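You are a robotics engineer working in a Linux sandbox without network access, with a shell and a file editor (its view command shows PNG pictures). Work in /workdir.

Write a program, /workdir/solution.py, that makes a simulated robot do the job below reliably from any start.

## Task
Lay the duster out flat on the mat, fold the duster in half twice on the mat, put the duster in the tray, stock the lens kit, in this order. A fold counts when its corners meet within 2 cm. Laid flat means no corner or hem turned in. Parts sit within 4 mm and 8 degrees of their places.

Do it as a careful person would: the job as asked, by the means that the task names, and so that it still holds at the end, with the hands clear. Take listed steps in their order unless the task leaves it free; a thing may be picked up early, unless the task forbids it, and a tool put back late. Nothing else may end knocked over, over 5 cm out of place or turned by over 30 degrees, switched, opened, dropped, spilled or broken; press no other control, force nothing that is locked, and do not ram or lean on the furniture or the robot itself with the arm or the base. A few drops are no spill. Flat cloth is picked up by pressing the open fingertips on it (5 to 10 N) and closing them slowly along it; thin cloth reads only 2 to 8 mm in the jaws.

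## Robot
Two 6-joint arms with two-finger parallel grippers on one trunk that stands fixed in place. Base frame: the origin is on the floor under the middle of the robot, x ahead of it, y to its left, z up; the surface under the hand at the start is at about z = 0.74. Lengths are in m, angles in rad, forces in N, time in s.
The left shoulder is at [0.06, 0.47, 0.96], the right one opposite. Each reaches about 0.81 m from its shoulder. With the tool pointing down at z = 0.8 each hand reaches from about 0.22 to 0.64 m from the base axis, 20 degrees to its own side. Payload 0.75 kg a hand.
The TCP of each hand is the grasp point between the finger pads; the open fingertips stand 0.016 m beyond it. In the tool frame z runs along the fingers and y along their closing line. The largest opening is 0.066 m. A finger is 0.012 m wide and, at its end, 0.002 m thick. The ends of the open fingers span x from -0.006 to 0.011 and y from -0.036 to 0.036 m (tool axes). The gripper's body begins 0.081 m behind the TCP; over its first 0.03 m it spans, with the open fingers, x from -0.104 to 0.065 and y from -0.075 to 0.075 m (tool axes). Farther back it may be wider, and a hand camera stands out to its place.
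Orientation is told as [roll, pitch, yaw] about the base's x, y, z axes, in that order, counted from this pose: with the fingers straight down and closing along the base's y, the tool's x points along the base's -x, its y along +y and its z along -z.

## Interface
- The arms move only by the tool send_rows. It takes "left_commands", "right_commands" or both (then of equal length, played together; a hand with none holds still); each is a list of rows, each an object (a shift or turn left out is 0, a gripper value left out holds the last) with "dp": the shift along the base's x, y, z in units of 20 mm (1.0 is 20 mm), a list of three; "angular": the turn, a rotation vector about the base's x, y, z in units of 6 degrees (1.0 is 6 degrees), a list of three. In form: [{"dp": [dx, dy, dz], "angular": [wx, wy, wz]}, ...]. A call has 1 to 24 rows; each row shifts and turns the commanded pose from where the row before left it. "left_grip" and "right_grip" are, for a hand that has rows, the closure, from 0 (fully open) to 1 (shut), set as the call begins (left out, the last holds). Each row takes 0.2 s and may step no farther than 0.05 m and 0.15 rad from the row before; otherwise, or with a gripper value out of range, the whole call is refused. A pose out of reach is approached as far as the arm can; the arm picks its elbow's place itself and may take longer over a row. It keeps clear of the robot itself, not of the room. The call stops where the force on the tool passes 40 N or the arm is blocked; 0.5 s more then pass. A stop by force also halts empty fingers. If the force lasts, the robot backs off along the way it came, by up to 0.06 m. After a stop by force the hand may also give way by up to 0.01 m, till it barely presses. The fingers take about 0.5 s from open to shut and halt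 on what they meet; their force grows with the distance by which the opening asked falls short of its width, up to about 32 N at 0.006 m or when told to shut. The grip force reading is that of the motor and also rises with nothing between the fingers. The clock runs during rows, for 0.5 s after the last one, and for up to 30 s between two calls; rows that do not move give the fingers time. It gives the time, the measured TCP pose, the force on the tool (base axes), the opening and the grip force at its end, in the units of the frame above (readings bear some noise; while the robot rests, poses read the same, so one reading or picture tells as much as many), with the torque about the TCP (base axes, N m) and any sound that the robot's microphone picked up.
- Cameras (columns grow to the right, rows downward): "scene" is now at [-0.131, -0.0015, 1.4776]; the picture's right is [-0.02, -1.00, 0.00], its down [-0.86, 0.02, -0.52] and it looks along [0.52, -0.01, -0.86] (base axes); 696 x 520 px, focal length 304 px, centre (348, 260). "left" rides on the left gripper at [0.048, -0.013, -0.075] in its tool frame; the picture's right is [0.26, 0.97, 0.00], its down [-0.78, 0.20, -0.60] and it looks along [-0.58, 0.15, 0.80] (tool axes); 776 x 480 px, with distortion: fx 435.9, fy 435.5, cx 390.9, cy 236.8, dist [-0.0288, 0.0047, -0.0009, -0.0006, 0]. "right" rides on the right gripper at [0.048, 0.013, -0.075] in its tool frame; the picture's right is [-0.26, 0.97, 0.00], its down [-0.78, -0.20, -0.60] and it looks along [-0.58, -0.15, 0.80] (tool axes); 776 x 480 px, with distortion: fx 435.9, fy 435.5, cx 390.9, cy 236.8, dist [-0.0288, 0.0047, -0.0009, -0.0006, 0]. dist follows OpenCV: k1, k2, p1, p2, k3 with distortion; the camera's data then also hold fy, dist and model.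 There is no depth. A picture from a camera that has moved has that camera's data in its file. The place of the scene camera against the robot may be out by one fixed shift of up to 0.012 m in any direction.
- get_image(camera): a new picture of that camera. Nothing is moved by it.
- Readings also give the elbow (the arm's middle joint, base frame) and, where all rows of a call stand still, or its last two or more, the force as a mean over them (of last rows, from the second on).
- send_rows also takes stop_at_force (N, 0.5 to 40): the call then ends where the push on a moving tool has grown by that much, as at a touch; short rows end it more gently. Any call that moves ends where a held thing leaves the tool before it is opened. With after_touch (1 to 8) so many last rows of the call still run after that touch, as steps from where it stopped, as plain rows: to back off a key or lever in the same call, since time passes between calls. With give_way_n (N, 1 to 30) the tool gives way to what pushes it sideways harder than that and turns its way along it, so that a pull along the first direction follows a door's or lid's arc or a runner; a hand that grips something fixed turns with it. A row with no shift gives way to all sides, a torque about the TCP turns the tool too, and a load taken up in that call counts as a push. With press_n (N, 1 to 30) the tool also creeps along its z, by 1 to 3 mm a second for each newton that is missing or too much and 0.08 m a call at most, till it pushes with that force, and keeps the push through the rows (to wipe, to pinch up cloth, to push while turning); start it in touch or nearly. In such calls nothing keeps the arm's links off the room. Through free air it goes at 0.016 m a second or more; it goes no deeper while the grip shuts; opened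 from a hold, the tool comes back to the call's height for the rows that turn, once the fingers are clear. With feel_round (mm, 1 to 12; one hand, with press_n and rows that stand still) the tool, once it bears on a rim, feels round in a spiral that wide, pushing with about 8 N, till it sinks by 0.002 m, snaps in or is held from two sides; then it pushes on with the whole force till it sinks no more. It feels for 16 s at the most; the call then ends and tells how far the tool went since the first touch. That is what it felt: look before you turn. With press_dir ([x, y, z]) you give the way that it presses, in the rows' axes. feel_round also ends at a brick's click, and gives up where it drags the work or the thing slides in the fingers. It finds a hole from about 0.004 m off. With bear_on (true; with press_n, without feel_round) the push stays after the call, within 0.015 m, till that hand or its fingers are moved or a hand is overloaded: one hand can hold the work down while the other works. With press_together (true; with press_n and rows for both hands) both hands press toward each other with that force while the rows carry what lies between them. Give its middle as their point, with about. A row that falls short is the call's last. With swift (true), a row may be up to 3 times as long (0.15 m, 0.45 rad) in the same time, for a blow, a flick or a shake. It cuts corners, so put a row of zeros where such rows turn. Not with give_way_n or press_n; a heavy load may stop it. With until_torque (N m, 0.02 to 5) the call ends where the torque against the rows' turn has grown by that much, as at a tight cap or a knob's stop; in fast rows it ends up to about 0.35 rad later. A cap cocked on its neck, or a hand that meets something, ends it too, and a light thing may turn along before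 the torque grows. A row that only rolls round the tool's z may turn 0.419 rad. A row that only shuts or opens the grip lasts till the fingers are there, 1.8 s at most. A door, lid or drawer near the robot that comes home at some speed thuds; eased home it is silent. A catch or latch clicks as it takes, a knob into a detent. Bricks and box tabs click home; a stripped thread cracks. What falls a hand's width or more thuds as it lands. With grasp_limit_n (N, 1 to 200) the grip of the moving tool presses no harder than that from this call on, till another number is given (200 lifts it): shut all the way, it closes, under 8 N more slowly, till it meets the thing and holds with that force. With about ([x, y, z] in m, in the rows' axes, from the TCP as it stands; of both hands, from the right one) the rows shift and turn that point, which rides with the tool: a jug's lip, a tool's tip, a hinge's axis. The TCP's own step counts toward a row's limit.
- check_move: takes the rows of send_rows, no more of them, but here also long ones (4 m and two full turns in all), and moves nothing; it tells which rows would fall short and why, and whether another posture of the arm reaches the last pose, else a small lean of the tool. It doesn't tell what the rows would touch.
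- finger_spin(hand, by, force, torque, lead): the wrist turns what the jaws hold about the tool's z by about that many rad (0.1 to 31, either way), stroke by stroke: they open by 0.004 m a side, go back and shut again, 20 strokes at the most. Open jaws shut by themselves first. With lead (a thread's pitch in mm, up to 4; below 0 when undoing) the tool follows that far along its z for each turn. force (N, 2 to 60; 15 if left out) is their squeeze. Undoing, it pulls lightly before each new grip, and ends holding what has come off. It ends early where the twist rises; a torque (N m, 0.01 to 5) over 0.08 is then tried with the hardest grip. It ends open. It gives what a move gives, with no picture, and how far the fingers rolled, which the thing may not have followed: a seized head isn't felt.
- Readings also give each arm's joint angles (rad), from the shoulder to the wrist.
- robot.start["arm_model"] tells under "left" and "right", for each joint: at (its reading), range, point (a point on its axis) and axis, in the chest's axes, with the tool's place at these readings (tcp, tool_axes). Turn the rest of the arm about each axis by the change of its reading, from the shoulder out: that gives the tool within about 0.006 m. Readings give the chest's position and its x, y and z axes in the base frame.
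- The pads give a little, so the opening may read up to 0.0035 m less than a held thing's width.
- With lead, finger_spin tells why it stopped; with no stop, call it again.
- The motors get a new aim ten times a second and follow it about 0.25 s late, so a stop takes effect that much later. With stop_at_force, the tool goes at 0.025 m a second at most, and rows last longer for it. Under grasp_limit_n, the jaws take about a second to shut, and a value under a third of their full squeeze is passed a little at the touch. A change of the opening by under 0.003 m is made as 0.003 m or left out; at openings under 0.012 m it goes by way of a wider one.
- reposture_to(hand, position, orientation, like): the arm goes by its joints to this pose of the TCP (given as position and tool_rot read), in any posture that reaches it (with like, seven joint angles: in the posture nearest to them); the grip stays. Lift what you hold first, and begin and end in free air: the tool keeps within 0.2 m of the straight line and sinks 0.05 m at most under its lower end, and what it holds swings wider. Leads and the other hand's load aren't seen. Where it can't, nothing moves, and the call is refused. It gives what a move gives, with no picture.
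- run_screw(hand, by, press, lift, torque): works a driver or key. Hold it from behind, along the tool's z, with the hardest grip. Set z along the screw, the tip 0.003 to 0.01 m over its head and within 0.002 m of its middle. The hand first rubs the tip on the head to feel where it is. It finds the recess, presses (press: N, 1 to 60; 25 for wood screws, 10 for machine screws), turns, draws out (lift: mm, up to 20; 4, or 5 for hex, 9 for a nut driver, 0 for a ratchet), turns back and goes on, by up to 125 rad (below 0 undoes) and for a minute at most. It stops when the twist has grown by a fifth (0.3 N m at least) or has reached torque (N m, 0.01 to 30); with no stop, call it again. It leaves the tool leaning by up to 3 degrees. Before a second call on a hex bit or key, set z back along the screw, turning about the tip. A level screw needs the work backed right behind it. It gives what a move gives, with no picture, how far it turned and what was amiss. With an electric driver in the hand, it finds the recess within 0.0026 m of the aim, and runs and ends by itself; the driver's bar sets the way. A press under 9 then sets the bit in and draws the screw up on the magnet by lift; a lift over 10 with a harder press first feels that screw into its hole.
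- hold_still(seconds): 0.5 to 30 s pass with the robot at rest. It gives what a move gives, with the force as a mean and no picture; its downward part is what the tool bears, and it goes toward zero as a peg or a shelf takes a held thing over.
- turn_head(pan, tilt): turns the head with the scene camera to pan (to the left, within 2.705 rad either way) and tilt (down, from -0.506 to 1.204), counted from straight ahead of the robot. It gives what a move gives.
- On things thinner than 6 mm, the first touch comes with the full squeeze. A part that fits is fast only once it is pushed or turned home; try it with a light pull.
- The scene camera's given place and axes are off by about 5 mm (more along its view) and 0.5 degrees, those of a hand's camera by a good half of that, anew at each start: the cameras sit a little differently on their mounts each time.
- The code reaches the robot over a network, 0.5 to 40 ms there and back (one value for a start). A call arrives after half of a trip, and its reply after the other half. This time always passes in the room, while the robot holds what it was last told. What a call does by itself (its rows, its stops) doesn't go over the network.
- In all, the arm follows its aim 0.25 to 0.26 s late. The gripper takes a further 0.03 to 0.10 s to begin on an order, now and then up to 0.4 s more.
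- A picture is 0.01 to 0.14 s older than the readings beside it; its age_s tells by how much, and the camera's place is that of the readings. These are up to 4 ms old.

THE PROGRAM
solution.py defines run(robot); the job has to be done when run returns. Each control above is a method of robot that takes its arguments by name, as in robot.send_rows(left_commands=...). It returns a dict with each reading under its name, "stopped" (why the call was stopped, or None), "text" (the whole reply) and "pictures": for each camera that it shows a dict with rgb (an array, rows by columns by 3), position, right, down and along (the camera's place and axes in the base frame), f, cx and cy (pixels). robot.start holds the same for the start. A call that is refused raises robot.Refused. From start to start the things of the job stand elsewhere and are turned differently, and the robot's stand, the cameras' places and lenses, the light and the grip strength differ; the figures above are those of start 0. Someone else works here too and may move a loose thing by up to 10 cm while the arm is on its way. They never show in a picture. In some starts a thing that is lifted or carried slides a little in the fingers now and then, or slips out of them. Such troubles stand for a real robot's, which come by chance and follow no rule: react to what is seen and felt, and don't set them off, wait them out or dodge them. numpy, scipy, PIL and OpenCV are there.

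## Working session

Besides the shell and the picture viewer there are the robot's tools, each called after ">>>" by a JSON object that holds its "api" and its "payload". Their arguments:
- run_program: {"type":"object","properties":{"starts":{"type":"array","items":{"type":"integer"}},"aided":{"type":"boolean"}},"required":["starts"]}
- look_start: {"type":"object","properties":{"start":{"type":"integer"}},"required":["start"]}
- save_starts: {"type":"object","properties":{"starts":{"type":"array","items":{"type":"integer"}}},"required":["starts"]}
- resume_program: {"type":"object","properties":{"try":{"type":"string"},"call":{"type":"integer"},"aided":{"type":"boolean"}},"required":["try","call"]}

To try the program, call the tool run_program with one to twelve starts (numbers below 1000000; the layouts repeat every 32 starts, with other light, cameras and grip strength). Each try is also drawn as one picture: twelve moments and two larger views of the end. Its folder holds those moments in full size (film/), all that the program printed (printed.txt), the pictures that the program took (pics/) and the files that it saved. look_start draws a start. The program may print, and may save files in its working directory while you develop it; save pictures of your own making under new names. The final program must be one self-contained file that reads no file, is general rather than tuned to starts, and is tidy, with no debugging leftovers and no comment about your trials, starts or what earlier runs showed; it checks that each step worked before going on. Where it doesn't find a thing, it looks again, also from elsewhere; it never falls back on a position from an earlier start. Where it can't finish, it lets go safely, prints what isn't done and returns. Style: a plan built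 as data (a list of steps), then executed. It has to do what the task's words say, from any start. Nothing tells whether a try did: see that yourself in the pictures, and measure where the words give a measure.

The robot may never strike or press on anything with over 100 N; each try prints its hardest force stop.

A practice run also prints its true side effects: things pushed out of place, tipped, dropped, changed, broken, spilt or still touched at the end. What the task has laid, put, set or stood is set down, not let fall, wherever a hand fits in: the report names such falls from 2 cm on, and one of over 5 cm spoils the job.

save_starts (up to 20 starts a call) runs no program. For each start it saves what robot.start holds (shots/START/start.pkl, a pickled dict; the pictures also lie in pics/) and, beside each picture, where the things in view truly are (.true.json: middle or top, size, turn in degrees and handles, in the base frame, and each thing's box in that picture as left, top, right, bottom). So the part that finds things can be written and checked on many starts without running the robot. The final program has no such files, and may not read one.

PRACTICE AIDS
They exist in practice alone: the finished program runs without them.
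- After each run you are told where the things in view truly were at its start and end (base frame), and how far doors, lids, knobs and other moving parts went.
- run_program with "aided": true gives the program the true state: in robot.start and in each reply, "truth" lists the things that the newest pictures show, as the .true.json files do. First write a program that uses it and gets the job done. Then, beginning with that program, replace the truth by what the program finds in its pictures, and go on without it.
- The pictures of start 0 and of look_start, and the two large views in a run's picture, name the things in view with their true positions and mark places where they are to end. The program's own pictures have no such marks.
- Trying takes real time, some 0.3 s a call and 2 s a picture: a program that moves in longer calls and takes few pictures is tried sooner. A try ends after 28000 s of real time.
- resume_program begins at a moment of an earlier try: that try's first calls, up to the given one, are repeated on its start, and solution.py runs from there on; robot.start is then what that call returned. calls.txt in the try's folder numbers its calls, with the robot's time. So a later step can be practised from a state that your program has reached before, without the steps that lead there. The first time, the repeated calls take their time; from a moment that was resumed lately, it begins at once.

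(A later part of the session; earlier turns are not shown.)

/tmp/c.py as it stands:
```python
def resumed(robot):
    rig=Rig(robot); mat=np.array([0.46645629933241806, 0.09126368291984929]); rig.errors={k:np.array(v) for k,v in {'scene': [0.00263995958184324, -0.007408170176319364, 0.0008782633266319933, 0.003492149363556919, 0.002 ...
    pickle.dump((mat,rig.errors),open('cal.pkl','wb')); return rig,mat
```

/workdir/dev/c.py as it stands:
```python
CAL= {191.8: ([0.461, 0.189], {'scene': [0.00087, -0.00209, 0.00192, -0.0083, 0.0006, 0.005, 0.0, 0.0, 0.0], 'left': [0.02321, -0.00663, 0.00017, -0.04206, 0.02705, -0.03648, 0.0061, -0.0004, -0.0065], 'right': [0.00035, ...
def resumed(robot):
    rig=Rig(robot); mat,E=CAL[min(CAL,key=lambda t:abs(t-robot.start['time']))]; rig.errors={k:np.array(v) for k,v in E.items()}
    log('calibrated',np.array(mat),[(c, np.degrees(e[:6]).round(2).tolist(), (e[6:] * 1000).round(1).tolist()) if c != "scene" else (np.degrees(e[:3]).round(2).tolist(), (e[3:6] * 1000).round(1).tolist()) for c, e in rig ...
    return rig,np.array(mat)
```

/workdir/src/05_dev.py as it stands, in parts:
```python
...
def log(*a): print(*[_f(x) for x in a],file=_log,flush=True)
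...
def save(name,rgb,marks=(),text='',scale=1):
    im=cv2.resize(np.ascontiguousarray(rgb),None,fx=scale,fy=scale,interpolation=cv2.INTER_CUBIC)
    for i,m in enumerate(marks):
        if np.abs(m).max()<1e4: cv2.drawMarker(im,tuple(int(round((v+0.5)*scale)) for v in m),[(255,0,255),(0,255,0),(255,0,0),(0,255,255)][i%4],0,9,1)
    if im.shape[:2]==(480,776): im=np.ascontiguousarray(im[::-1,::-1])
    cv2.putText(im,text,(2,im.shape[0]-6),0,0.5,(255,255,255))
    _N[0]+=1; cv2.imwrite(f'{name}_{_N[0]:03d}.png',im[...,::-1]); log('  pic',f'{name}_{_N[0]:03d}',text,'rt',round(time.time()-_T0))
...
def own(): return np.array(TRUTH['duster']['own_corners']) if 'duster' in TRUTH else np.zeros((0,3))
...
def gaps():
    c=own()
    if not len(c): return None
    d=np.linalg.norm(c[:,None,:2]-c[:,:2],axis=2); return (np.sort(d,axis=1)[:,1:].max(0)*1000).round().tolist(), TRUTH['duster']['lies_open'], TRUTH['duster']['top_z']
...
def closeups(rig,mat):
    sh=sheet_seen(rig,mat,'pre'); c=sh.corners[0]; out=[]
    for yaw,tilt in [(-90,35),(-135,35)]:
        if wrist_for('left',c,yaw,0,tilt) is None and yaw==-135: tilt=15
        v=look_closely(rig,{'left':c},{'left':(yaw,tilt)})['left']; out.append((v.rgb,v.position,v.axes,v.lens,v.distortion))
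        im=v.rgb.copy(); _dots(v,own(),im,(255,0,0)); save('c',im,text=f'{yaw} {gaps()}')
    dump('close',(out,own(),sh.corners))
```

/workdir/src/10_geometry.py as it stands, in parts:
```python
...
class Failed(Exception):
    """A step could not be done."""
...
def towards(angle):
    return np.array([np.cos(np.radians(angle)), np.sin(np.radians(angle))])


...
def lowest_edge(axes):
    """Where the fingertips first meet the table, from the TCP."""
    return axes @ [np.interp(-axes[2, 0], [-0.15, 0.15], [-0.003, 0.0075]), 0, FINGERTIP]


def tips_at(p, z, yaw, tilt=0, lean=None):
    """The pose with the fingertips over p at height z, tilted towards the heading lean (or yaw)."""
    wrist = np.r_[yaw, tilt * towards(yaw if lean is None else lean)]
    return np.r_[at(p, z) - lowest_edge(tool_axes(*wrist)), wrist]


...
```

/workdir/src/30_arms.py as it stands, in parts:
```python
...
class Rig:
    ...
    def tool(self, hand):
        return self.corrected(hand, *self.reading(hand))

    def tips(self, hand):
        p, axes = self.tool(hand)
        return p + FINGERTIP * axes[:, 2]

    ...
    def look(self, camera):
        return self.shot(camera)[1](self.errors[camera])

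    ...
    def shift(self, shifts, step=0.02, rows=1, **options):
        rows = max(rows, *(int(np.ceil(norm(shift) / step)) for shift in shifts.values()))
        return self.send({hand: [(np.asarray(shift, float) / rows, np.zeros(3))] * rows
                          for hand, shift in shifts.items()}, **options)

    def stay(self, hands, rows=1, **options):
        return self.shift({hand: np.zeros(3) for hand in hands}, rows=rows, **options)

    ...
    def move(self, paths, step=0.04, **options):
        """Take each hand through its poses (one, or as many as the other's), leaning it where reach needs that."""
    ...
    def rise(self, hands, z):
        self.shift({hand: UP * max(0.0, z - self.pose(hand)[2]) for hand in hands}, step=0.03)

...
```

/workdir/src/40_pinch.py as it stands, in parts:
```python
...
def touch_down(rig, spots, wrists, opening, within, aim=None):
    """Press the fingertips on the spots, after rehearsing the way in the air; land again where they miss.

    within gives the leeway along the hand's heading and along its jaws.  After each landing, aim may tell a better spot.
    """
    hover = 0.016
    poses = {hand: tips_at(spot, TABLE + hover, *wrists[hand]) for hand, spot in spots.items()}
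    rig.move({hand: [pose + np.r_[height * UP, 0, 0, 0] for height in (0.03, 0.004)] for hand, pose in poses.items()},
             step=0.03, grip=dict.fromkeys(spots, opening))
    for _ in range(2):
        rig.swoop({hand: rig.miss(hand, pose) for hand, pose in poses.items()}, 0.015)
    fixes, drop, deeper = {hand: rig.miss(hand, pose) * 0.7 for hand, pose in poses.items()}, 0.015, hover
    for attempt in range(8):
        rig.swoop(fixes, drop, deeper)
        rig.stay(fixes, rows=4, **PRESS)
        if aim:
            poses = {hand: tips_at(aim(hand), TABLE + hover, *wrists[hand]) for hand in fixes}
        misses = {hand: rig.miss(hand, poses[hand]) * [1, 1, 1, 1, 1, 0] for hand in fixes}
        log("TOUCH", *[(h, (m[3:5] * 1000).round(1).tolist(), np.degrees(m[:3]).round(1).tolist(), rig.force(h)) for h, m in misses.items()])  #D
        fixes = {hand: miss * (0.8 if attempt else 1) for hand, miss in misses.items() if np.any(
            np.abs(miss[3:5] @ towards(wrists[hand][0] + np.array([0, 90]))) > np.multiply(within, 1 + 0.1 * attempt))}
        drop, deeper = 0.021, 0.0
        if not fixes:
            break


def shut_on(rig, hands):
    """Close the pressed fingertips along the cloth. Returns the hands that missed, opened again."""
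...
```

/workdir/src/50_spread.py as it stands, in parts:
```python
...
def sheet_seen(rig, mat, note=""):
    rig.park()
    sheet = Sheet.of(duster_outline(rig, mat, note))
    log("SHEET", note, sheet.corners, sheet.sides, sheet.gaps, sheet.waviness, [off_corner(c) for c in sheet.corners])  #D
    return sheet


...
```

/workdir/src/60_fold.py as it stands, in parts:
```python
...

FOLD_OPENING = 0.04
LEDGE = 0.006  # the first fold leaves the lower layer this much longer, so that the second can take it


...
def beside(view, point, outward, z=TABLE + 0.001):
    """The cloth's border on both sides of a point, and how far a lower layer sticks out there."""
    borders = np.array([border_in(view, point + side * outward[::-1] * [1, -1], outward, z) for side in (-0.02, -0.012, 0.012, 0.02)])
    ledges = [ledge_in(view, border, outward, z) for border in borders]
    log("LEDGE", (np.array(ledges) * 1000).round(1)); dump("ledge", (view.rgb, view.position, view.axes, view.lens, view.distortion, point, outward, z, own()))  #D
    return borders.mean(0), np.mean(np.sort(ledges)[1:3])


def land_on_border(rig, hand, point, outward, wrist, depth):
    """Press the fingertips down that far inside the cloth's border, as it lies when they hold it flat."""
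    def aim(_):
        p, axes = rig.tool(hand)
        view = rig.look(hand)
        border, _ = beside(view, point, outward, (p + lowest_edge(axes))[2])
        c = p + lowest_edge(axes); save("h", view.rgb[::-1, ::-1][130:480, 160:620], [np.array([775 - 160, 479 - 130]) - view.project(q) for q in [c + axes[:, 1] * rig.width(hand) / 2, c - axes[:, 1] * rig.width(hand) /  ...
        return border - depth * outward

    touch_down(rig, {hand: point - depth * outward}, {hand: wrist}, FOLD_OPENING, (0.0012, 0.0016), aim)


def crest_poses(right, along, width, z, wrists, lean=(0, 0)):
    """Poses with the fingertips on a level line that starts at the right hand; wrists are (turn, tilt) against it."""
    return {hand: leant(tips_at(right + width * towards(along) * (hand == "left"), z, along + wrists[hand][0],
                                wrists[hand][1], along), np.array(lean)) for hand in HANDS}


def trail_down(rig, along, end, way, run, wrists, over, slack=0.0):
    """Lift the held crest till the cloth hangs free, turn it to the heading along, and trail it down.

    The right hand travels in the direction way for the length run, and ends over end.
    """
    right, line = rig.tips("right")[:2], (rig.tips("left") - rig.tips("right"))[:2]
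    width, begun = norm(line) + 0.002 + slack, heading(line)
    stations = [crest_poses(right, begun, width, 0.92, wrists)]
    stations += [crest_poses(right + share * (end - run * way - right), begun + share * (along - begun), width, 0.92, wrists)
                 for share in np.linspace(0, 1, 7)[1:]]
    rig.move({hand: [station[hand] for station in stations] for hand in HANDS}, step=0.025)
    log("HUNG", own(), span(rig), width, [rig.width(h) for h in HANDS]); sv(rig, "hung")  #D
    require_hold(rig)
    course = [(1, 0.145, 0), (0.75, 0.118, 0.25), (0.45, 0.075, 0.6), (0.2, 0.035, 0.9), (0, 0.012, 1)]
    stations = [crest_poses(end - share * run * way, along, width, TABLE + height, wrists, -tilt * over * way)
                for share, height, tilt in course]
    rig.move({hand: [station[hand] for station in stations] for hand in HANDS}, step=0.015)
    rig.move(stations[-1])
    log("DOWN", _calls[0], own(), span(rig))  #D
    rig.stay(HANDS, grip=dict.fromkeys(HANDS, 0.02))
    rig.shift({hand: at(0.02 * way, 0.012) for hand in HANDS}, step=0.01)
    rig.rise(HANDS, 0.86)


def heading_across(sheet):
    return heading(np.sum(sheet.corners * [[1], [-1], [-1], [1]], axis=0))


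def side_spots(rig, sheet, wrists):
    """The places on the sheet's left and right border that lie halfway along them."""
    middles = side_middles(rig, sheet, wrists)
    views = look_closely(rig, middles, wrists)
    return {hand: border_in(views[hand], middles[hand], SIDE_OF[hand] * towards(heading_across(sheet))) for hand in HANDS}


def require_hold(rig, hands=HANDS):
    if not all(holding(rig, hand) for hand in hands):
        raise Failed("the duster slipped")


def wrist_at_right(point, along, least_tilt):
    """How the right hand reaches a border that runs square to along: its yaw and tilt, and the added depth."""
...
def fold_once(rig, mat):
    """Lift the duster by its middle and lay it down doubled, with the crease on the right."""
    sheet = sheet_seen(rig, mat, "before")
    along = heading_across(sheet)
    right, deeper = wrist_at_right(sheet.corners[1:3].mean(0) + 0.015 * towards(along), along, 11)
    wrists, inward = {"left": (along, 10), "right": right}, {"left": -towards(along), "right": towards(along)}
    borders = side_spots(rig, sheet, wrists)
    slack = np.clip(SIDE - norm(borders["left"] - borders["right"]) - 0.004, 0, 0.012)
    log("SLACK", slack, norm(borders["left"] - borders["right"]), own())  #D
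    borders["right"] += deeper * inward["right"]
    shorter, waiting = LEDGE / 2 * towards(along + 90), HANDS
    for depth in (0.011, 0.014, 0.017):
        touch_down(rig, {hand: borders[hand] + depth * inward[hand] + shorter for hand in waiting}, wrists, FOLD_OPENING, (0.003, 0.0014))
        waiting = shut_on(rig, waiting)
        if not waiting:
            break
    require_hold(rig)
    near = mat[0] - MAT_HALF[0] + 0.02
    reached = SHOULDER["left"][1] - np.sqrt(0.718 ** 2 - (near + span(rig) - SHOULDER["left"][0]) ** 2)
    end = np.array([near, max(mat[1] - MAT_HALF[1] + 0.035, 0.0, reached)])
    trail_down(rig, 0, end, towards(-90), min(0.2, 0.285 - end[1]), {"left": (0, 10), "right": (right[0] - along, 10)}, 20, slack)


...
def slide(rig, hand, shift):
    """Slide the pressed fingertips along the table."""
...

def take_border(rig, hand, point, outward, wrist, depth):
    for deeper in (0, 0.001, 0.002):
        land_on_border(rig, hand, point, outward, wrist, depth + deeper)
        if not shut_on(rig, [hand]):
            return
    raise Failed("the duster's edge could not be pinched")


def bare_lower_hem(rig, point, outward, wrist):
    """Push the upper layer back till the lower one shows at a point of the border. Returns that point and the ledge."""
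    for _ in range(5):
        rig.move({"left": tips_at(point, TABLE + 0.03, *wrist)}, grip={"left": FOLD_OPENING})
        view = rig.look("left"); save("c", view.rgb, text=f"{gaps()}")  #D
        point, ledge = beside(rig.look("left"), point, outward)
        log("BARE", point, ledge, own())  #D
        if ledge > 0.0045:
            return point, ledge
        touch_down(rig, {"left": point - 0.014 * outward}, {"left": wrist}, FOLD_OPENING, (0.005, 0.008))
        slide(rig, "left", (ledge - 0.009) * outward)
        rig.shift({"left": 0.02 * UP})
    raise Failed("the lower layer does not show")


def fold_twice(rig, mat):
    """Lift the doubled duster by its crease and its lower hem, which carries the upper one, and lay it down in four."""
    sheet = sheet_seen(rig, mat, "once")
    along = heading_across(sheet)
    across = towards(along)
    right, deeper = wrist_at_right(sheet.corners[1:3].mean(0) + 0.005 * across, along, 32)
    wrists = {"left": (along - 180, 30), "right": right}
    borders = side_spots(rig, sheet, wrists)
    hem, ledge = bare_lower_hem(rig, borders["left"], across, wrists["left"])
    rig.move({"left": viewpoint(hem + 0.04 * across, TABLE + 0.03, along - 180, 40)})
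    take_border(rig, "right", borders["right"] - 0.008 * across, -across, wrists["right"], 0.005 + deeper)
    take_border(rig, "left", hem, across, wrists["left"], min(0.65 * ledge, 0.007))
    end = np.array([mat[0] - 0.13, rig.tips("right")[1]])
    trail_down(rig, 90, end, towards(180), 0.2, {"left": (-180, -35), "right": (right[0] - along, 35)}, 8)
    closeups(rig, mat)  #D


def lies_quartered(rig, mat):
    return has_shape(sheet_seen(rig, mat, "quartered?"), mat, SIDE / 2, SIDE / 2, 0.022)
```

```bash
cd /workdir; cat src/50*
```

```text
# ---------------------------------------------------------------- spreading the duster

DIAGONAL = 0.355


def duster_outline(rig, mat, note=""):
    """The duster's outline on the table, as the scene camera sees it."""
    view = rig.look("scene")
    chart = view.from_above(mat, 0.33, 0.0015, TABLE + 0.002)
    mask = largest(opened(duster_mask(chart.rgb), 3))
    if mask.sum() < 500:
        raise Failed("the duster is not in sight")
    outline = outline_of(chart, mask)
    vp(view, chart, f"{note} A={area_of(outline):.4f}", [tip.point for tip in tips_of(outline)])  #D
    return outline


def area_of(outline):
    return cv2.contourArea(outline.astype(np.float32))


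def hanging_cloth(rig, camera, top):
    """A view, and the pixels in it of the cloth that hangs below top."""
    view = rig.look(camera)
    mask = yellower_than_walls(view.rgb)
    if camera == "scene":
        mask &= ~(yellower_than_walls(rig.backdrop) & (cv2.absdiff(view.rgb, rig.backdrop).max(2) < 30))
        frame = view.project([top + [0, y, z] for y, z in [(-0.27, 0.02), (0.27, 0.02), (0.27, -0.52), (-0.27, -0.52)]])
        mask &= cv2.fillConvexPoly(np.zeros(mask.shape), frame.round().astype(np.int32), 1) > 0
    return view, pixels_of(largest(opened(mask, 3)))


def upright(view, pixels, point, axis):
    """The places of pixels in the upright plane through a point that is square to the base's x (0) or y (1)."""
    rays = view.rays(pixels)
    return view.position + rays * (point[axis] - view.position[axis]) / rays[:, [axis]]


def hanging_shape(rig):
    """How far the duster hangs below the hands, and the area that it spans."""
    top = (rig.tips("left") + rig.tips("right")) / 2
    view, pixels = hanging_cloth(rig, "scene", top)
    if len(pixels) < 50:
        return SIDE, 0.0
    points = upright(view, pixels, top, 0)
    area = area_of(cv2.convexHull(points[:, 1:].astype(np.float32)))
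    save("s", view.rgb[0:360, 170:530], [view.project(c) - [170, 0] for c in own()], f"D={top[2] - points[:, 2].min():.3f} A={area:.3f} {[off_corner(rig.tips(h)) for h in HANDS]}"); log("HANG", top, own() - top, span(rig), [(rig.width(h), rig.state[h + "_grip_force"]) for h in HANDS])  #D
    return np.clip(top[2] - points[:, 2].min(), 0.15, 0.33), area


def hands_holding(rig):
    return [hand for hand in HANDS if holding(rig, hand)]


def near_edge(mat):
    return mat[0] - MAT_HALF[0] - 0.025


def in_the_open(mat, point):
    """Whether a place is clear of the tray and of the table's edge."""
    return point[1] > mat[1] - MAT_HALF[1] - 0.012 and point[0] > near_edge(mat) + 0.01


def take_an_end(rig, mat, outline):
    """Pinch any end of the duster, or else its middle, with the hand that gets there best."""
    options = [(tip.angle + Hold.across(tip).wrist(hand)[0] + 120 * rig.random.random(), hand, tip)
               for tip in tips_of(outline, bluntest=160) for hand in HANDS
               if in_the_open(mat, tip.point - [0.015, 0.03]) and Hold.across(tip).wrist(hand)]
    if options:
        _, hand, tip = min(options, key=lambda option: option[0])
        pinch(rig, {hand: Hold.across(tip)})
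        return
    middle = max(grid_round(outline.mean(0), [0.06, 0.06], [0.01, 0.01]),
                 key=lambda p: cv2.pointPolygonTest(outline.astype(np.float32), p.tolist(), True))
    for hand in HANDS:
        wrist = wrist_for(hand, middle, bearing(hand, middle), 20)
        if wrist:
            close_on(rig, {hand: middle}, {hand: wrist[1:]}, PINCH_OPENING)
            return
    raise Failed("the duster is out of reach")


def dangle(rig, mat, hand, roll):
    """Let the duster hang from one raised hand, leaving its jaws that far round from the top."""
    top = np.array([0.39, 0.08 if hand == "left" else np.clip(mat[1] - 0.2, -0.08, -0.04), 1.40])
    ahead, now = bearing(hand, top), rig.pose(hand)
    raised = tips_at(top, top[2], ahead - SIDE_OF[hand] * roll + 90 * (1 - rig.trail[hand]), 72, ahead)
    rig.move({hand: [np.r_[now[:2], max(now[2], 1.05), now[3:]], raised]})
    rig.stay([hand], rows=8)


def level_at(hand, point, back=0.0):
    """The pose with level fingers that point across the table, their tips that far short of a point."""
    yaw = -90 * SIDE_OF[hand]
    return np.r_[point - (back + FINGERTIP) * at(towards(yaw), 0), yaw, 90 * towards(yaw)]


def lowest_of(points):
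    return points[points[:, 2] < points[:, 2].min() + 0.003].mean(0)


def lean_of(points, tip, above):
    """How far the middle of the hanging cloth lies beside its tip, that far above it."""
    band = points[(np.abs(points[:, 2] - tip[2] - above) < 0.003) & (norm(points - tip, axis=1) < above + 0.04)]
    return np.clip((band.min(0) + band.max(0)) / 2 - tip, -0.012, 0.012) * [1, 1, 0] if len(band) else np.zeros(3)


def lowest_corner(rig, hand, top, above):
    """Where to take the cloth that hangs from top, that far above its lowest tip; None if it is not seen."""
    scene, frontal = hanging_cloth(rig, "scene", top)
    if len(frontal) < 100:
        return None
    tip, sights = lowest_of(upright(scene, frontal, top, 0)), []
    save("s", scene.rgb[0:360, 170:530], [scene.project(c) - [170, 0] for c in [tip, *own()[np.argsort(own()[:, 2])[:1]]]], f"D={top[2] - tip[2]:.3f} {[off_corner(top)]}")  #D
    for back, lower, aside in [(0.15, 0.05, 0.0), (0.09, 0.02, 0.03), (0.09, 0.02, -0.03)]:
        rig.move({hand: level_at(hand, at(tip + [aside, 0, 0], max(tip[2] - lower, 0.92)), back)}, grip={hand: FULL_OPENING})
        view, pixels = hanging_cloth(rig, hand, top)
        if len(pixels) < 200:
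            save("a", view.rgb, text="none")  #D
            return None
        tip = lowest_of(upright(view, pixels, tip, 1))
        save("a", view.rgb, [view.project(tip), view.project(own()[own()[:, 2].argmin()])] if len(own()) else [], f"{hand[0]} {off_corner(tip)}")  #D
        sights.append((view.position, unit(tip - view.position)))
        tip[1] = lowest_of(upright(scene, frontal, tip, 0))[1]
    (one, from_one), (two, from_two) = sights[1:]
    ranges, gap = np.linalg.lstsq(np.c_[from_one, -from_two], two - one, rcond=None)[:2]
    crossing = two + ranges[1] * from_two
    log("TIP", "scene", (own()[own()[:, 2].argmin()] - tip) * 1000, "hand", (own()[own()[:, 2].argmin()] - crossing) * 1000, np.sqrt(gap.sum()) * 1000, norm(frontal - scene.project(crossing), axis=1).min())  #D
    if gap.sum() < 0.005 ** 2 and norm(frontal - scene.project(crossing), axis=1).min() < 5 and norm(crossing - tip) < 0.07:
        tip = crossing
    sideways = upright(view, pixels, tip, 1)
    tip = lowest_of(sideways)
    return tip + above * UP + lean_of(sideways, tip, above) + lean_of(upright(scene, frontal, tip, 0), tip, above)


def take_lowest_corner(rig, mat, holder):
    """Dangle the duster and take its lowest tip, which is a corner, with the other hand. True if both hold it."""
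    taker = HANDS[holder == "left"]
    rig.trail[taker] = 1
    for roll, above in [(90, 0.02), (125, 0.025), (70, 0.03), (150, 0.035)]:
        dangle(rig, mat, holder, roll)
        if not holding(rig, holder):
            break
        spot = lowest_corner(rig, taker, rig.tips(holder), above)
        if spot is not None:
            rig.settle({taker: level_at(taker, spot, 0.05)}, 0.004)
            rig.move({taker: level_at(taker, spot, -0.014)}, step=0.015)
            rig.settle({taker: level_at(taker, spot, -0.014)}, 0.004)
            rig.stay([taker], grip={taker: 0}, grasp_limit_n=200)
            rig.stay([taker], rows=2)
            hp(rig, taker, "air"); log("AIR", taker, rig.width(taker), rig.state[taker + "_grip_force"], off_corner(rig.tips(taker)), (own()[off_corner(rig.tips(taker))[0]] - rig.tips(taker)) if len(own()) else None, span(rig))  #D
            if holding(rig, taker) and (rig.width(taker) > 0.001 or not holding(rig, holder)):
                return holding(rig, holder)
            rig.stay([taker], grip={taker: FULL_OPENING})
            rig.move({taker: level_at(taker, spot, 0.2)})
    return False


def hand_over(rig, mat, holder):
    """Pass the duster on by its lowest corner, unless the hands then hold it by a whole diagonal."""
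    if not take_lowest_corner(rig, mat, holder):
        if hands_holding(rig) == [holder]:
            rig.park([HANDS[holder == "left"]])
            put_down(rig, mat, holder)
    elif span(rig) < DIAGONAL:
        hold_abreast(rig, mat, 0.9 * span(rig))
        rig.stay([holder], grip={holder: FULL_OPENING})
        rig.shift({holder: np.array([0, 0.06 * SIDE_OF[holder], 0.04])})


def put_down(rig, mat, hand):
    """Lower the duster from one hand onto the middle of the mat."""
    place = np.array([mat[0] - 0.08, min(mat[1], 0.12) if hand == "right" else mat[1]])
    yaw = bearing(hand, place)
    rig.move({hand: [tips_at(place + [0.04, 0], 1.2, yaw, 30), tips_at(place, TABLE + 0.04, yaw, 15)]})
    let_go(rig, [hand], FULL_OPENING)


def abreast(rig, y, width, x, z, tilt, lean=None):
    """Poses for the hands on a line across the table, the right one at y."""
    places = {"left": (x, y + width), "right": (x, y)}
    return {hand: tips_at(p, z, -87 * SIDE_OF[hand] * rig.trail[hand], tilt, bearing(hand, p) if lean is None else lean)
            for hand, p in places.items()}


def hold_abreast(rig, mat, width):
    hung = abreast(rig, min(mat[1] - 0.14, 0.06), width, mat[0] - 0.04, 1.17, 35)
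    lift = np.r_[max(0, 0.88 - min(rig.pose(hand)[2] for hand in HANDS)) * UP, 0, 0, 0]
    rig.move({hand: [rig.pose(hand) + lift, hung[hand]] for hand in HANDS})
    rig.move(hung)


def right_reach(y, distance):
    """How far ahead a place at y is when it has that distance from the right shoulder."""
    return SHOULDER["right"][0] + np.sqrt(distance ** 2 - (y - SHOULDER["right"][1]) ** 2)


def lay(rig, y, width, depth, touch, ending):
    """Let the hanging cloth touch down at x = touch, and trail it towards the robot through the last stations.

    True if both hands still hold it.
    """
    touch = min(touch, right_reach(y, 0.755))
    log("LAY", width, depth, y, touch)  #D
    stations = [(touch, TABLE + depth + 0.04, 35), (touch - 0.06, TABLE + depth - 0.03, 35), *ending]
    for part in (stations[:1], stations[1:]):
        poses = [abreast(rig, y, width, *station) for station in part]
        rig.move({hand: [pose[hand] for pose in poses] for hand in HANDS}, step=0.025)
        if len(hands_holding(rig)) < 2:
            return False
    return True


def take_next_corner(rig, mat, width, depth):
    """Lay down the triangle that hangs from a diagonal, and take its apex with the left hand."""
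    y = np.clip(max(mat[1] - 0.15, 0.03), mat[1] - 0.18, mat[1] + 0.25 - width)
    near, rest = near_edge(mat) + 0.025, max(0.02, depth - 0.24)
    if not lay(rig, y, width, depth, near + min(depth, 0.24) + 0.08,
               [(near + 0.03, TABLE + rest + 0.03, 25), (near, TABLE + rest, 25)]):
        return
    set_down(rig, ["left"])
    rig.park(["left"])
    held, options = rig.tips("right")[:2], []
    for tip in tips_of(duster_outline(rig, mat, "laid")):
        hem = tip.point - held
        if hem[0] > 0.08 and norm(hem) > 0.22 and Hold.across(tip).wrist("left"):
            options.append((max(0, abs(norm(hem) - SIDE + 0.015) - 0.015) * 1000
                            + 0.5 * abs(tip.angle - 90) + 0.5 * heading(hem), tip))
    log("NEXT", [(cost, tip.point, norm(tip.point - held), tip.angle, off_corner(tip.point)) for cost, tip in options])  #D
    if options:
        pinch(rig, {"left": Hold.across(min(options, key=lambda option: option[0])[1])})
    else:
        set_down(rig, ["right"])


def right_hem(mat):
    """The y at which the spread duster's right hem is clear of the tray and yet in reach."""
    return np.clip(-0.03, mat[1] - 0.188, mat[1] - 0.165)


def lay_over_edge(rig, mat, width, depth):
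    """Trail the hanging cloth out till its held hem is past the table's edge, where it unfurls when let go."""
    edge = near_edge(mat)
    if not lay(rig, right_hem(mat) + 0.037, width, depth, edge + 0.40,
               [(edge + 0.03, TABLE + 0.08, 10), (edge - 0.035, TABLE + 0.06, 20, 180), (edge - 0.035, TABLE + 0.016, 30, 180)]):
        return
    rig.look("scene"); log("OVER", own())  #D
    rig.stay(HANDS, grip=dict.fromkeys(HANDS, 0.03))
    rig.shift({hand: np.array([0.04, 0, 0.08]) for hand in HANDS})


def hem_holds(mat, outline):
    """Holds at both ends of the cleanest hem that the hands can reach, in pleats that run along it; or None."""
    tips = [tip for tip in tips_of(outline, bluntest=135) if in_the_open(mat, tip.point)]
    options = []
    for left, right in permutations(tips, 2):
        hem = left.point - right.point
        outward = towards(heading(hem) - 90)
        outward *= np.sign((left.point - outline.mean(0)) @ outward)
        beyond = (outline - left.point) @ outward
        if 0.22 < norm(hem) < 0.335 and -20 < heading(hem) < 130 and beyond.max() < 0.04 and beyond.min() < -0.1:
            sag = norm(outline - (left.point + right.point) / 2, axis=1).min()
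            cost = 1000 * abs(norm(hem) - SIDE) + 0.5 * (abs(left.angle - 90) + abs(right.angle - 90)) + 500 * (beyond.max() + sag)
            options.append((cost + 0.1 * abs(heading(hem) - 90), {
                hand: Hold(Tip(tip.point, unit(outward + SIDE_OF[hand] * unit(hem)), 90), heading(hem),
                           -0.005 * outward - 0.02 * SIDE_OF[hand] * unit(hem)) for hand, tip in zip(HANDS, (left, right))}))
    log("HEMS", [(cost, [off_corner(hold.tip.point) for hold in holds.values()], [bool(hold.wrist(hand)) for hand, hold in holds.items()]) for cost, holds in options])  #D
    return next((holds for cost, holds in sorted(options, key=lambda option: option[0])
                 if cost < 120 and all(hold.wrist(hand) for hand, hold in holds.items())), None)


def far_corners(outline):
    """The left and the right end of a far hem that lies at its full length; or None."""
    options = []
    for left, right in permutations(tips_of(outline, bluntest=125), 2):
        hem = left.point - right.point
        ahead = towards(heading(hem) - 90)
        if abs(norm(hem) - SIDE) < 0.028 and ahead[0] > 0.7 and np.max((outline - left.point) @ ahead) < 0.02:
            options.append((abs(norm(hem) - SIDE), [left.point, right.point]))
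    return np.array(min(options, key=lambda option: option[0])[1]) if options else None


def lies_square(mat, outline):
    """Whether the cloth has its full width all the way from its far hem to the table's edge."""
    corners = far_corners(outline)
    if corners is None:
        return False
    along = unit(corners[0] - corners[1])
    on_table = outline[outline[:, 0] > near_edge(mat) + 0.015]
    across, behind = ((on_table - corners[1]) @ np.c_[along, towards(heading(along) + 90)]).T
    lengths = np.array([behind[np.abs(across - side) < 0.015].max(initial=0.01) for side in (0, norm(corners[0] - corners[1]))])
    ends = corners[::-1] + lengths[:, None] * towards(heading(along) + 90)
    fill = area_of(on_table) / (lengths.mean() * SIDE)
    log("SQUARE", norm(corners[0] - corners[1]), lengths, ends, fill)  #D
    return fill > 0.95 and all(end[0] < near_edge(mat) + 0.03 or length > SIDE - 0.012 for end, length in zip(ends, lengths))


def draw_onto_mat(rig, mat):
    """Pull the duster onto the mat by its far corners: by both as far as the right hand reaches, then by turns."""
    far = mat[0] - MAT_HALF[0] + SIDE + 0.008
    goals = np.array([[far, right_hem(mat) + SIDE], [far, right_hem(mat)]])
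    for _ in range(12):
        rig.park()
        corners = far_corners(duster_outline(rig, mat, "draw"))
        log("DRAW", corners is not None and goals - corners)  #D
        if corners is None or np.max(goals[:, 0] - corners[:, 0]) < 0.018:
            return
        along, lags = unit(corners[0] - corners[1]), goals - corners
        starts = corners + 0.015 * (towards(heading(along) + 90) - np.outer([1, -1], along))
        share = share_in_reach("right", starts[1], lags[1])
        if share * lags[:, 0].min() > 0.025:
            strokes = {hand: (start, start + share * lag) for hand, start, lag in zip(HANDS, starts, lags)}
        else:
            last = np.argmax(lags[:, 0])
            outward = 1 - 2 * last
            shift = np.array([min(lags[last, 0], np.ptp(lags[:, 0]) + 0.025), outward * np.clip(outward * lags[last, 1], 0.002, 0.01)])
            share, hand = max((share_in_reach(hand, starts[last], shift), hand) for hand in HANDS)
            if share * shift[0] < 0.012:
                return
            strokes = {hand: (starts[last], starts[last] + share * shift)}
        log("STROKES", strokes)  #D
        drag(rig, strokes)


@dataclass
class Sheet:
    """The four-sided figure that an outline follows; corners run far left, far right, near right, near left."""
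    corners: np.ndarray
    gaps: np.ndarray
    waviness: float

    @classmethod
    def of(cls, outline):
        box = cv2.boxPoints(cv2.minAreaRect(outline.astype(np.float32))).astype(float)
        box = box[np.argsort(-wrap(heading((box - box.mean(0)).T) + 90))]
        corners = np.roll(box, -np.argmax(box @ [1, 1]), 0)
        for tolerance in (0.015, 0.005):
            lines = []
            for start, end in zip(corners, np.roll(corners, -1, 0)):
                along = unit(end - start)
                s, d = ((outline - start) @ np.c_[along, along[::-1] * [-1, 1]]).T
                near = (np.abs(d) < tolerance) & (s > 0.012) & (s < norm(end - start) - 0.012)
                slope, offset = np.polyfit(s[near], d[near], 1) if near.sum() > 15 else (0, 0)
                normal = along[::-1] * [-1, 1] - slope * along
                lines.append(np.r_[normal, normal @ start + offset])
            lines = np.array(lines)
            corners = np.array([np.linalg.solve(lines[[i - 1, i], :2], lines[[i - 1, i], 2]) for i in range(4)])
        return cls(corners, np.array([norm(outline - corner, axis=1).min() for corner in corners]),
                   np.abs(outline @ lines[:, :2].T - lines[:, 2]).min(1).max())

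    @property
    def sides(self):
        return norm(np.roll(self.corners, -1, 0) - self.corners, axis=1)


def sheet_seen(rig, mat, note=""):
    rig.park()
    sheet = Sheet.of(duster_outline(rig, mat, note))
    log("SHEET", note, sheet.corners, sheet.sides, sheet.gaps, sheet.waviness, [off_corner(c) for c in sheet.corners])  #D
    return sheet


def has_shape(sheet, mat, width, depth, leeway):
    """Whether the sheet is a plain rectangle of that size on the mat."""
    return (np.all(np.abs(sheet.sides - [width, depth] * 2) < leeway) and max(sheet.gaps.max(), sheet.waviness) < 0.016
            and np.all(np.abs(sheet.corners - mat) < MAT_HALF + 0.021))


def lies_flat(rig, mat):
    return has_shape(sheet_seen(rig, mat, "flat?"), mat, SIDE, SIDE, 0.014)


def work_in_the_air(rig, mat):
    """Open out the duster between both hands, and go on as its shape allows."""
    diagonal = span(rig) > DIAGONAL
    width = span(rig) + 0.008
    hold_abreast(rig, mat, width)
    if not diagonal:
        stretch(rig, 0.275)
        width = max(width, span(rig) + 0.008)
    depth, area = hanging_shape(rig)
    if len(hands_holding(rig)) < 2:
        return
    if diagonal:
        take_next_corner(rig, mat, width, depth)
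    elif area > 0.066 and depth > 0.25:
        lay_over_edge(rig, mat, width, depth)
    else:
        let_go(rig, [HANDS[rig.random.integers(2)]], FULL_OPENING)


def duster_found(rig, mat):
    """The outline of the duster on the table; if it is not there, it may cling to a shut hand."""
    for hand in HANDS:
        try:
            return duster_outline(rig, mat, "free")
        except Failed:
            put_down(rig, mat, hand)
            rig.park()
    return duster_outline(rig, mat)


def spread(rig, mat):
    """Pass the duster from corner to corner till it hangs open, trail it out, and draw it onto the mat."""
    retakes, drawn = 0, False
    for _ in range(70):
        hands = hands_holding(rig)
        log("ROUND", rig.state["time"], _calls[0], hands, retakes)  #D
        idle = [hand for hand in HANDS if hand not in hands]
        if hands and idle and rig.width(idle[0]) < 0.01:
            rig.stay(idle, grip={idle[0]: FULL_OPENING})
        rig.park(idle)
        if len(hands) == 2:
            work_in_the_air(rig, mat)
            drawn = False
        elif hands:
            hand_over(rig, mat, hands[0])
            retakes = 0
        else:
            outline = duster_found(rig, mat)
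            if not drawn and lies_square(mat, outline):
                draw_onto_mat(rig, mat)
                drawn = True
                if lies_flat(rig, mat):
                    return
            elif area_of(outline) > 0.03 and retakes < 3 and (holds := hem_holds(mat, outline)):
                pinch(rig, holds)
                retakes += 1
            else:
                take_an_end(rig, mat, outline)
    raise Failed("the duster would not lie flat")
```

```bash
cd /workdir; cat src/85* src/90*; cat /tmp/c.py; cat dev/w14.py; cat dev/w13.py; cat dev/w12.py
```

```text
# ---------------------------------------------------------------- putting the duster in the tray

BAY, BAY_HALF = np.array([-0.140, 0.0]), 0.103
INTO_BAY = [(-0.08, 0.04, 0.805, 95), (-0.04, -0.008, 0.80, 120), (0.02, -0.036, 0.79, 135), (0.061, -0.053, 0.757, 135)]


def rack_seen(rig, mat):
    for again in (False, True):
        rack = take_stock(rig, mat, [], again)[0]
        if rack is not None:
            return rack
    raise Failed("the tray was not found")


def put_in_tray(rig, mat):
    """Draw the folded duster over the tray's rim by the corner where its creases meet, which binds all layers."""
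    rack = rack_seen(rig, mat)
    sheet = sheet_seen(rig, mat, "twice")
    inward = unit(sheet.corners[0] - sheet.corners[2])
    reach = wrist_for("right", sheet.corners[2] + 0.025 * inward, heading(inward), 0)
    if reach is None:
        raise Failed("the duster is out of reach")
    wrists = {"right": reach[1:]}
    for depth in (0.016, 0.02, 0.024):
        corner = corner_in(look_closely(rig, {"right": sheet.corners[2]}, wrists)["right"], sheet.corners[2], -inward)
        touch_down(rig, {"right": corner + depth * inward}, wrists, FOLD_OPENING, (0.004, 0.004))
        if not shut_on(rig, RIGHT):
            break
    require_hold(rig, RIGHT)
    log("TAKEN", gaps())  #D
    start = rig.tips("right")[:2]
    poses = [tips_at(start - 0.007 * inward, 0.785, *reach[1:]), tips_at(start - [0.02, 0.05], 0.80, reach[1] + 20)]
    poses += [tips_at(placed(BAY + [[x, y]], rack)[0, 0], z, rack[3] + yaw) for x, y, z, yaw in INTO_BAY]
    rig.move({"right": poses}, step=0.015)
    rig.move({"right": poses[-1]})
    let_go(rig, RIGHT, 0.02)


def lies_in_tray(rig, mat):
    rack = rack_seen(rig, mat)
    middle = placed(BAY[None], rack)[0, 0, :2]
    outline = duster_outline(rig, middle, "in tray?")
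    offsets = (outline - middle) @ np.c_[towards(rack[3]), towards(rack[3] + 90)]
    log("INTRAY", np.abs(offsets).max(0), area_of(outline), gaps())  #D
    return np.abs(offsets).max() < BAY_HALF + 0.02 and 0.018 < area_of(outline) < 0.031


# ---------------------------------------------------------------- the job

@dataclass
class Step:
    """A step of the job; check tells whether it has worked, and begun is the step to go back to if it is spoilt."""
    name: str
    act: callable
    check: callable
    begun: int


def make_plan():
    plan = [Step("lay the duster out flat", spread, lies_flat, 0),
            Step("fold the duster once", fold_once, lies_doubled, 0),
            Step("fold the duster again", fold_twice, lies_quartered, 0),
            Step("put the duster in the tray", put_in_tray, lies_in_tray, 0)]
    for part in KIT:
        plan.append(Step(f"stock the {part.name}", partial(stock, part=part), partial(is_stocked, part=part), len(plan)))
    return plan


def succeeds(rig, action, mat):
    try:
        return action(rig, mat) not in (False,)
    except (Failed, rig.robot.Refused) as trouble:
        print(trouble)
        log("TROUBLE", _calls[0], str(trouble)[:300])  #D
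        return False


def execute(rig, mat, plan):
    """Work through the plan; returns the steps that are not done."""
    index, setbacks = 0, 0
    while index < len(plan) and setbacks < 6:
        step = plan[index]
        log("STEP", step.name, rig.state["time"], _calls[0])  #D
        if succeeds(rig, step.act, mat) and succeeds(rig, step.check, mat):
            log("DONE", step.name, rig.state["time"], _calls[0], gaps())  #D
            if index + 1 == STOP_AFTER: return []  #D
            if index + 1 == CYCLE: index = -1  #D
            index += 1
            continue
        log("FAILED", step.name, rig.state["time"], _calls[0], gaps())  #D
        setbacks += 1
        if setbacks > SETBACKS: return plan[index:]  #D
        if index > step.begun and (hands_holding(rig) or not succeeds(rig, plan[index - 1].check, mat)):
            index = step.begun
    return plan[index:]


def run(robot):
    rig = Rig(robot)
    mat = survey(rig)
    log("CAL", mat.tolist(), {k: v.round(5).tolist() for k, v in rig.errors.items()}); pickle.dump((mat, rig.errors), open("cal.pkl", "wb"))  #D
    for step in execute(rig, mat, make_plan()):
        print("not done:", step.name)
def resumed(robot):
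    rig=Rig(robot); mat=np.array([0.46645629933241806, 0.09126368291984929]); rig.errors={k:np.array(v) for k,v in {'scene': [0.00263995958184324, -0.007408170176319364, 0.0008782633266319933, 0.003492149363556919, 0.002367164043390365, 0.005892594726975959, 8.18691178031624e-22, -2.8082802929317747e-22, 2.1142436664753627e-22], 'left': [0.027506550707934542, -0.006221666653090199, 0.004480379582964125, -0.04807049708085793, 0.012561621177217463, 0.002795828385187973, 0.002612679914074571, 0.0008974206602561909, -0.0015608044884888581], 'right': [0.022187408927191912, -0.009498170331449509, 0.006240306970363047, -0.04410941981370115, -0.03270841018417722, 0.023547027355916305, -0.0008174801182477609, -0.0002228565201766125, 0.0022413754462437185]}.items()}
    pickle.dump((mat,rig.errors),open('cal.pkl','wb')); return rig,mat

MAXCALLS[0]=220
FOLD_OPENING=0.056
def rel(c0): return ((own()-c0)*1000).round().astype(int).tolist(), TRUTH["duster"]["top_z"]
def big(rig,h,text):
    v=rig.look(h); save('c',v.rgb,text=text); dump('view',(v.rgb,v.position,v.axes,v.lens,v.distortion,own(),rig.tips(h))); return v
def land_on_ledge(rig, point, outward, wrist):
    hand='left'
    def aim(_):
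        p, axes = rig.tool(hand); view = rig.look(hand); c = p + lowest_edge(axes)
        border, ledge = beside(view, point, outward, c[2]); depth=np.clip(ledge-0.004,0.004,0.008)
        save("h", view.rgb[::-1, ::-1][130:480, 160:620], [], f"{(border - c[:2]) @ outward * 1000:.1f} / {depth * 1000:.1f} L{ledge*1000:.1f}")
        return border - depth * outward
    touch_down(rig, {hand: point - 0.006 * outward}, {hand: wrist}, FOLD_OPENING, (0.0015, 0.002), aim)
def run(robot):
    rig,mat=resumed(robot); rig.look('scene'); c0=own(); log('R C0',c0)
    sheet = sheet_seen(rig, mat, "once"); along = heading_across(sheet); across = towards(along)
    right, deeper = wrist_at_right(sheet.corners[1:3].mean(0) + 0.005 * across, along, 32)
    wrists = {"left": (along - 180, 30), "right": right}; wrist=wrists['left']
    borders = side_spots(rig, sheet, wrists); point=borders['left']
    rig.move({'right':tips_at(borders['right']-0.08*across,0.83,*right)})
    for _ in range(5):
        rig.move({"left": tips_at(point, TABLE + 0.03, *wrist)}, grip={"left": FOLD_OPENING})
        point, ledge = beside(big(rig,'left','bare'), point, across); log('R ledge',ledge,rel(c0))
        if ledge > 0.011: break
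        touch_down(rig, {"left": point - (ledge+0.01) * across}, {"left": wrist}, FOLD_OPENING, (0.005, 0.008))
        slide(rig, "left", (ledge - 0.021) * across)
        rig.shift({"left": 0.02 * UP})
    land_on_ledge(rig,point,across,wrist); assert not shut_on(rig,['left']); log('R B',rig.width('left'),rel(c0)); at0=rig.pose('left'); log('R mark',_calls[0],at0,point,borders,right,along)
    tip=rig.tips('left')[:2]; tip=point+((tip-point)@towards(along-90))*towards(along-90)
    rig.stay(['left'],grip={'left':0.025}); hp(rig,'left','open'); rig.shift({'left':at(0.01*across,0.03)}); big(rig,'left','up'); log('R up',rel(c0))
    touch_down(rig, {"left": tip - (ledge+0.01) * across}, {"left": wrist}, 0.056, (0.005, 0.005)); hp(rig,'left','pull')
    slide(rig,'left',(ledge+0.003)*across); hp(rig,'left','pulled'); log('R pulled',rel(c0)); z=rig.pose('left')[2]
    rig.shift({'left':0.03*UP}); big(rig,'left','up')
    pose=tips_at(tip-0.011*across,TABLE,*wrist); pose[2]=z+0.004
    rig.move({'left':pose},grip={'left':0.044},step=0.01); rig.settle({'left':pose}); hp(rig,'left','over')
    rig.stay(['left'],grip={'left':0},grasp_limit_n=200); rig.stay(['left']); hp(rig,'left','regrip'); log('R regrip',rig.width('left'),rig.pose('left')-pose,rel(c0))
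    take_border(rig, "right", borders["right"] - 0.003 * across, -across, wrists["right"], 0.007 + deeper); big(rig,'left','right'); log('R right',rig.width('right'),rel(c0)); log('R mark',_calls[0])
    end = np.array([mat[0] - 0.13, rig.tips("right")[1]])
    trail_down(rig, 90, end, towards(180), 0.2, {"left": (-180, -35), "right": (right[0] - along, 35)}, 8)
    sh=sheet_seen(rig,mat,'end'); log('R end',own(),gaps()); closeups(rig,mat)
MAXCALLS[0]=220
def rel(c0): return ((own()-c0)*1000).round().astype(int).tolist()
def big(rig,h,text):
    v=rig.look(h); save('c',v.rgb,text=text); dump('view',(v.rgb,v.position,v.axes,v.lens,v.distortion,own(),rig.tips(h))); return v
def land_on_ledge(rig, point, outward, wrist):
    hand='left'
    def aim(_):
        p, axes = rig.tool(hand); view = rig.look(hand); c = p + lowest_edge(axes)
        border, ledge = beside(view, point, outward, c[2]); depth=np.clip(ledge/2-0.0005,0.0025,0.006)
        save("h", view.rgb[::-1, ::-1][130:480, 160:620], [], f"{(border - c[:2]) @ outward * 1000:.1f} / {depth * 1000:.1f} L{ledge*1000:.1f}")
        return border - depth * outward
    touch_down(rig, {hand: point - 0.003 * outward}, {hand: wrist}, FOLD_OPENING, (0.001, 0.002), aim)
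def run(robot):
    rig,mat=resumed(robot); rig.look('scene'); c0=own(); log('R C0',c0)
    sheet = sheet_seen(rig, mat, "once"); along = heading_across(sheet); across = towards(along)
    right, deeper = wrist_at_right(sheet.corners[1:3].mean(0) + 0.005 * across, along, 32)
    wrists = {"left": (along - 180, 30), "right": right}; wrist=wrists['left']
    borders = side_spots(rig, sheet, wrists); point=borders['left']
    rig.move({'right':tips_at(borders['right']-0.08*across,0.83,*right)})
    for _ in range(5):
        rig.move({"left": tips_at(point, TABLE + 0.03, *wrist)}, grip={"left": FOLD_OPENING})
        point, ledge = beside(big(rig,'left','bare'), point, across); log('R ledge',ledge,rel(c0))
        if ledge > 0.007: break
        touch_down(rig, {"left": point - 0.016 * across}, {"left": wrist}, FOLD_OPENING, (0.005, 0.008))
        slide(rig, "left", (ledge - 0.011) * across)
        rig.shift({"left": 0.02 * UP})
    land_on_ledge(rig,point,across,wrist); shut_on(rig,['left']); log('R B',rig.width('left'),rel(c0)); at0=rig.pose('left'); log('R mark',_calls[0],at0)
    rig.stay(['left'],grip={'left':0.03}); hp(rig,'left','open'); rig.shift({'left':at(0.01*across,0.03)}); big(rig,'left','up'); log('R up',rel(c0))
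    rig.move({"left": viewpoint(point + 0.04 * across, TABLE + 0.03, along - 180, 40)}); big(rig,'left','away')
    take_border(rig, "right", borders["right"] - 0.008 * across, -across, wrists["right"], 0.005 + deeper); big(rig,'left','right'); log('R right',rig.width('right'),rel(c0)); log('R mark',_calls[0])
    pose=at0+np.r_[-0.008*across,0.004,0,0,0]
    rig.move({'left':[pose+np.r_[0.01*across,0.03,0,0,0],pose]},grip={'left':0.04},step=0.01); rig.settle({'left':pose}); hp(rig,'left','over')
    rig.stay(['left'],grip={'left':0},grasp_limit_n=200); rig.stay(['left']); hp(rig,'left','regrip'); log('R regrip',rig.width('left'),rig.pose('left')-pose,rel(c0))
    end = np.array([mat[0] - 0.13, rig.tips("right")[1]])
    trail_down(rig, 90, end, towards(180), 0.2, {"left": (-180, -35), "right": (right[0] - along, 35)}, 8)
    sh=sheet_seen(rig,mat,'end'); log('R end',own(),gaps()); closeups(rig,mat)
MAXCALLS[0]=200
def rel(c0): return ((own()-c0)*1000).round().astype(int).tolist()
def run(robot):
    rig,mat=resumed(robot); rig.look('scene'); c0=own(); log('R C0',c0)
    sheet = sheet_seen(rig, mat, "once"); along = heading_across(sheet); across = towards(along)
    right, deeper = wrist_at_right(sheet.corners[1:3].mean(0) + 0.005 * across, along, 32)
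    wrists = {"left": (along - 180, 30), "right": right}
    borders = side_spots(rig, sheet, wrists)
    hem, ledge = bare_lower_hem(rig, borders["left"], across, wrists["left"]); log('R ledge',ledge,rel(c0))
    rig.move({"left": viewpoint(hem + 0.04 * across, TABLE + 0.03, along - 180, 40)})
    take_border(rig, "right", borders["right"] - 0.008 * across, -across, wrists["right"], 0.005 + deeper); log('R right',rel(c0))
    take_border(rig, "left", hem, across, (along-180,17), min(0.65*ledge,0.007)); log('R left',rel(c0))
    end = np.array([mat[0] - 0.13, rig.tips("right")[1]])
    trail_down(rig, 90, end, towards(180), 0.2, {"left": (-180, -25), "right": (right[0] - along, 35)}, 8)
    sh=sheet_seen(rig,mat,'end'); log('R end',own(),gaps()); closeups(rig,mat); c0=own(); c=sh.corners
    for p,d in [(c[1]+[-0.025,0.012],[-0.01,0]),(c[1]+[-0.035,0.012],[0.01,0]),(c[0]+[-0.03,-0.03],[0.008,0]),(c[1]+[-0.025,0.012],[0,-0.01])]:
        drag(rig,{'left':(p,p+d)}); sheet_seen(rig,mat,'drag'); log('R drag',p,d,rel(c0)); c0=own()
```

```bash
cd /workdir; python3 - <<'EOF'
import re
p='src/40_pinch.py'; s=open(p).read()
s=s.replace('''    within gives the leeway along the hand's heading and along its jaws.  After each landing, aim may tell a better spot.''','''    within gives each hand's leeway along its heading and along its jaws.  After each landing, aim may tell a better spot.''')
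s=s.replace("np.multiply(within, 1 + 0.1 * attempt))}","np.multiply(within[hand], 1 + 0.1 * attempt))}")
open(p,'w').write(s)
p='src/85_tray.py'; s=open(p).read()
s=s.replace('wrists, FOLD_OPENING, (0.004, 0.004))','wrists, 0.04, {"right": (0.004, 0.004)})')
open(p,'w').write(s)
p='src/60_fold.py'; s=open(p).read()
s=s.replace('''FOLD_OPENING = 0.04
LEDGE = 0.006  # the first fold leaves the lower layer this much longer, so that the second can take it
''','''FOLD_OPENING = 0.056
''')
a=s.index('def land_on_border'); b=s.index('def crest_poses')
s=s[:a]+s[b:]
s=s.replace('''    shorter, waiting = LEDGE / 2 * towards(along + 90), HANDS
    for depth in (0.011, 0.014, 0.017):
        touch_down(rig, {hand: borders[hand] + depth * inward[hand] + shorter for hand in waiting}, wrists, FOLD_OPENING, (0.003, 0.0014))
''','''    waiting = HANDS
    for depth in (0.011, 0.014, 0.017):
        touch_down(rig, {hand: borders[hand] + depth * inward[hand] for hand in waiting}, wrists, FOLD_OPENING,
                   dict.fromkeys(HANDS, (0.003, 0.0014)))
''')
s=s.replace('''    rig.stay(HANDS, grip=dict.fromkeys(HANDS, 0.02))
    rig.shift({hand: at(0.02 * way, 0.012) for hand in HANDS}, step=0.01)
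    rig.rise(HANDS, 0.86)
''','''    rig.stay(HANDS, grip=dict.fromkeys(HANDS, 0.02))
    rig.shift({hand: at(0.02 * way, 0.012) for hand in HANDS}, step=0.01)
    rig.shift({hand: at(0.02 * way, 0.03) for hand in HANDS}, step=0.01, grip=dict.fromkeys(HANDS, FULL_OPENING))
    rig.rise(HANDS, 0.86)
''')
a=s.index('def take_border'); b=s.index('def lies_quartered')
s=s[:a]+'''def bare_lower_hem(rig, point, outward, wrist):
    """Push the upper layer back till the lower one shows at a point of the border. Returns that point."""
    for _ in range(5):
        rig.move({"left": tips_at(point, TABLE + 0.03, *wrist)}, grip={"left": FOLD_OPENING})
        view = rig.look("left"); save("c", view.rgb, text=f"{gaps()}")  #D
        point, ledge = beside(rig.look("left"), point, outward)
        log("BARE", point, ledge, own())  #D
        if ledge > 0.011:
            return point
        touch_down(rig, {"left": point - (ledge + 0.01) * outward}, {"left": wrist}, FOLD_OPENING, {"left": (0.005, 0.008)})
        slide(rig, "left", (ledge - 0.021) * outward)
        rig.shift({"left": 0.02 * UP})
    raise Failed("the lower layer does not show")


def fold_twice(rig, mat):
    """Lift the doubled duster by its crease and its lower hem, which carries the upper one, and lay it down in four."""
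    sheet = sheet_seen(rig, mat, "once")
    along = heading_across(sheet)
    outward = {hand: SIDE_OF[hand] * towards(along) for hand in HANDS}
    right, deeper = wrist_at_right(sheet.corners[1:3].mean(0) + 0.005 * towards(along), along, 32)
    wrists = {"left": (along - 180, 30), "right": right}
    borders = side_spots(rig, sheet, wrists)
    rig.move({"right": tips_at(borders["right"] + 0.08 * outward["right"], 0.83, *right)})
    borders["left"] = bare_lower_hem(rig, borders["left"], outward["left"], wrists["left"])

    def aim(hand):
        p, axes = rig.tool(hand)
        view = rig.look(hand)
        border, ledge = beside(view, borders[hand], outward[hand], (p + lowest_edge(axes))[2])
        depth = extra + (np.clip(ledge - 0.005, 0.006, 0.01) if hand == "left" else 0.008 + deeper)
        c = p + lowest_edge(axes); save("h", view.rgb[::-1, ::-1][130:480, 160:620], [], f"{hand[0]} {(border - c[:2]) @ outward[hand] * 1000:.1f} / {depth * 1000:.1f} L{ledge * 1000:.1f}")  #D
        return border - depth * outward[hand]

    waiting = HANDS
    for extra in (0, 0.001, 0.002):
        touch_down(rig, {hand: borders[hand] - 0.008 * outward[hand] for hand in waiting}, wrists, FOLD_OPENING,
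                   {"left": (0.0018, 0.002), "right": (0.003, 0.002)}, aim)
        waiting = shut_on(rig, waiting)
        if not waiting:
            break
    require_hold(rig)
    end = np.array([mat[0] - 0.13, rig.tips("right")[1]])
    trail_down(rig, 90, end, towards(180), 0.2, {"left": (-180, -35), "right": (right[0] - along, 35)}, 8)
    sheet_seen(rig, mat, "end"); log("R end", own(), gaps()); closeups(rig, mat)  #D


'''+s[b:]
open(p,'w').write(s)
EOF
cat > dev/w15.py <<'EOF'
MAXCALLS[0]=220
def run(robot):
    rig,mat=resumed(robot); rig.look('scene'); log('R C0',own())
    fold_twice(rig,mat)
EOF
./build.sh /tmp/c.py dev/w15.py
```

```text
built
```

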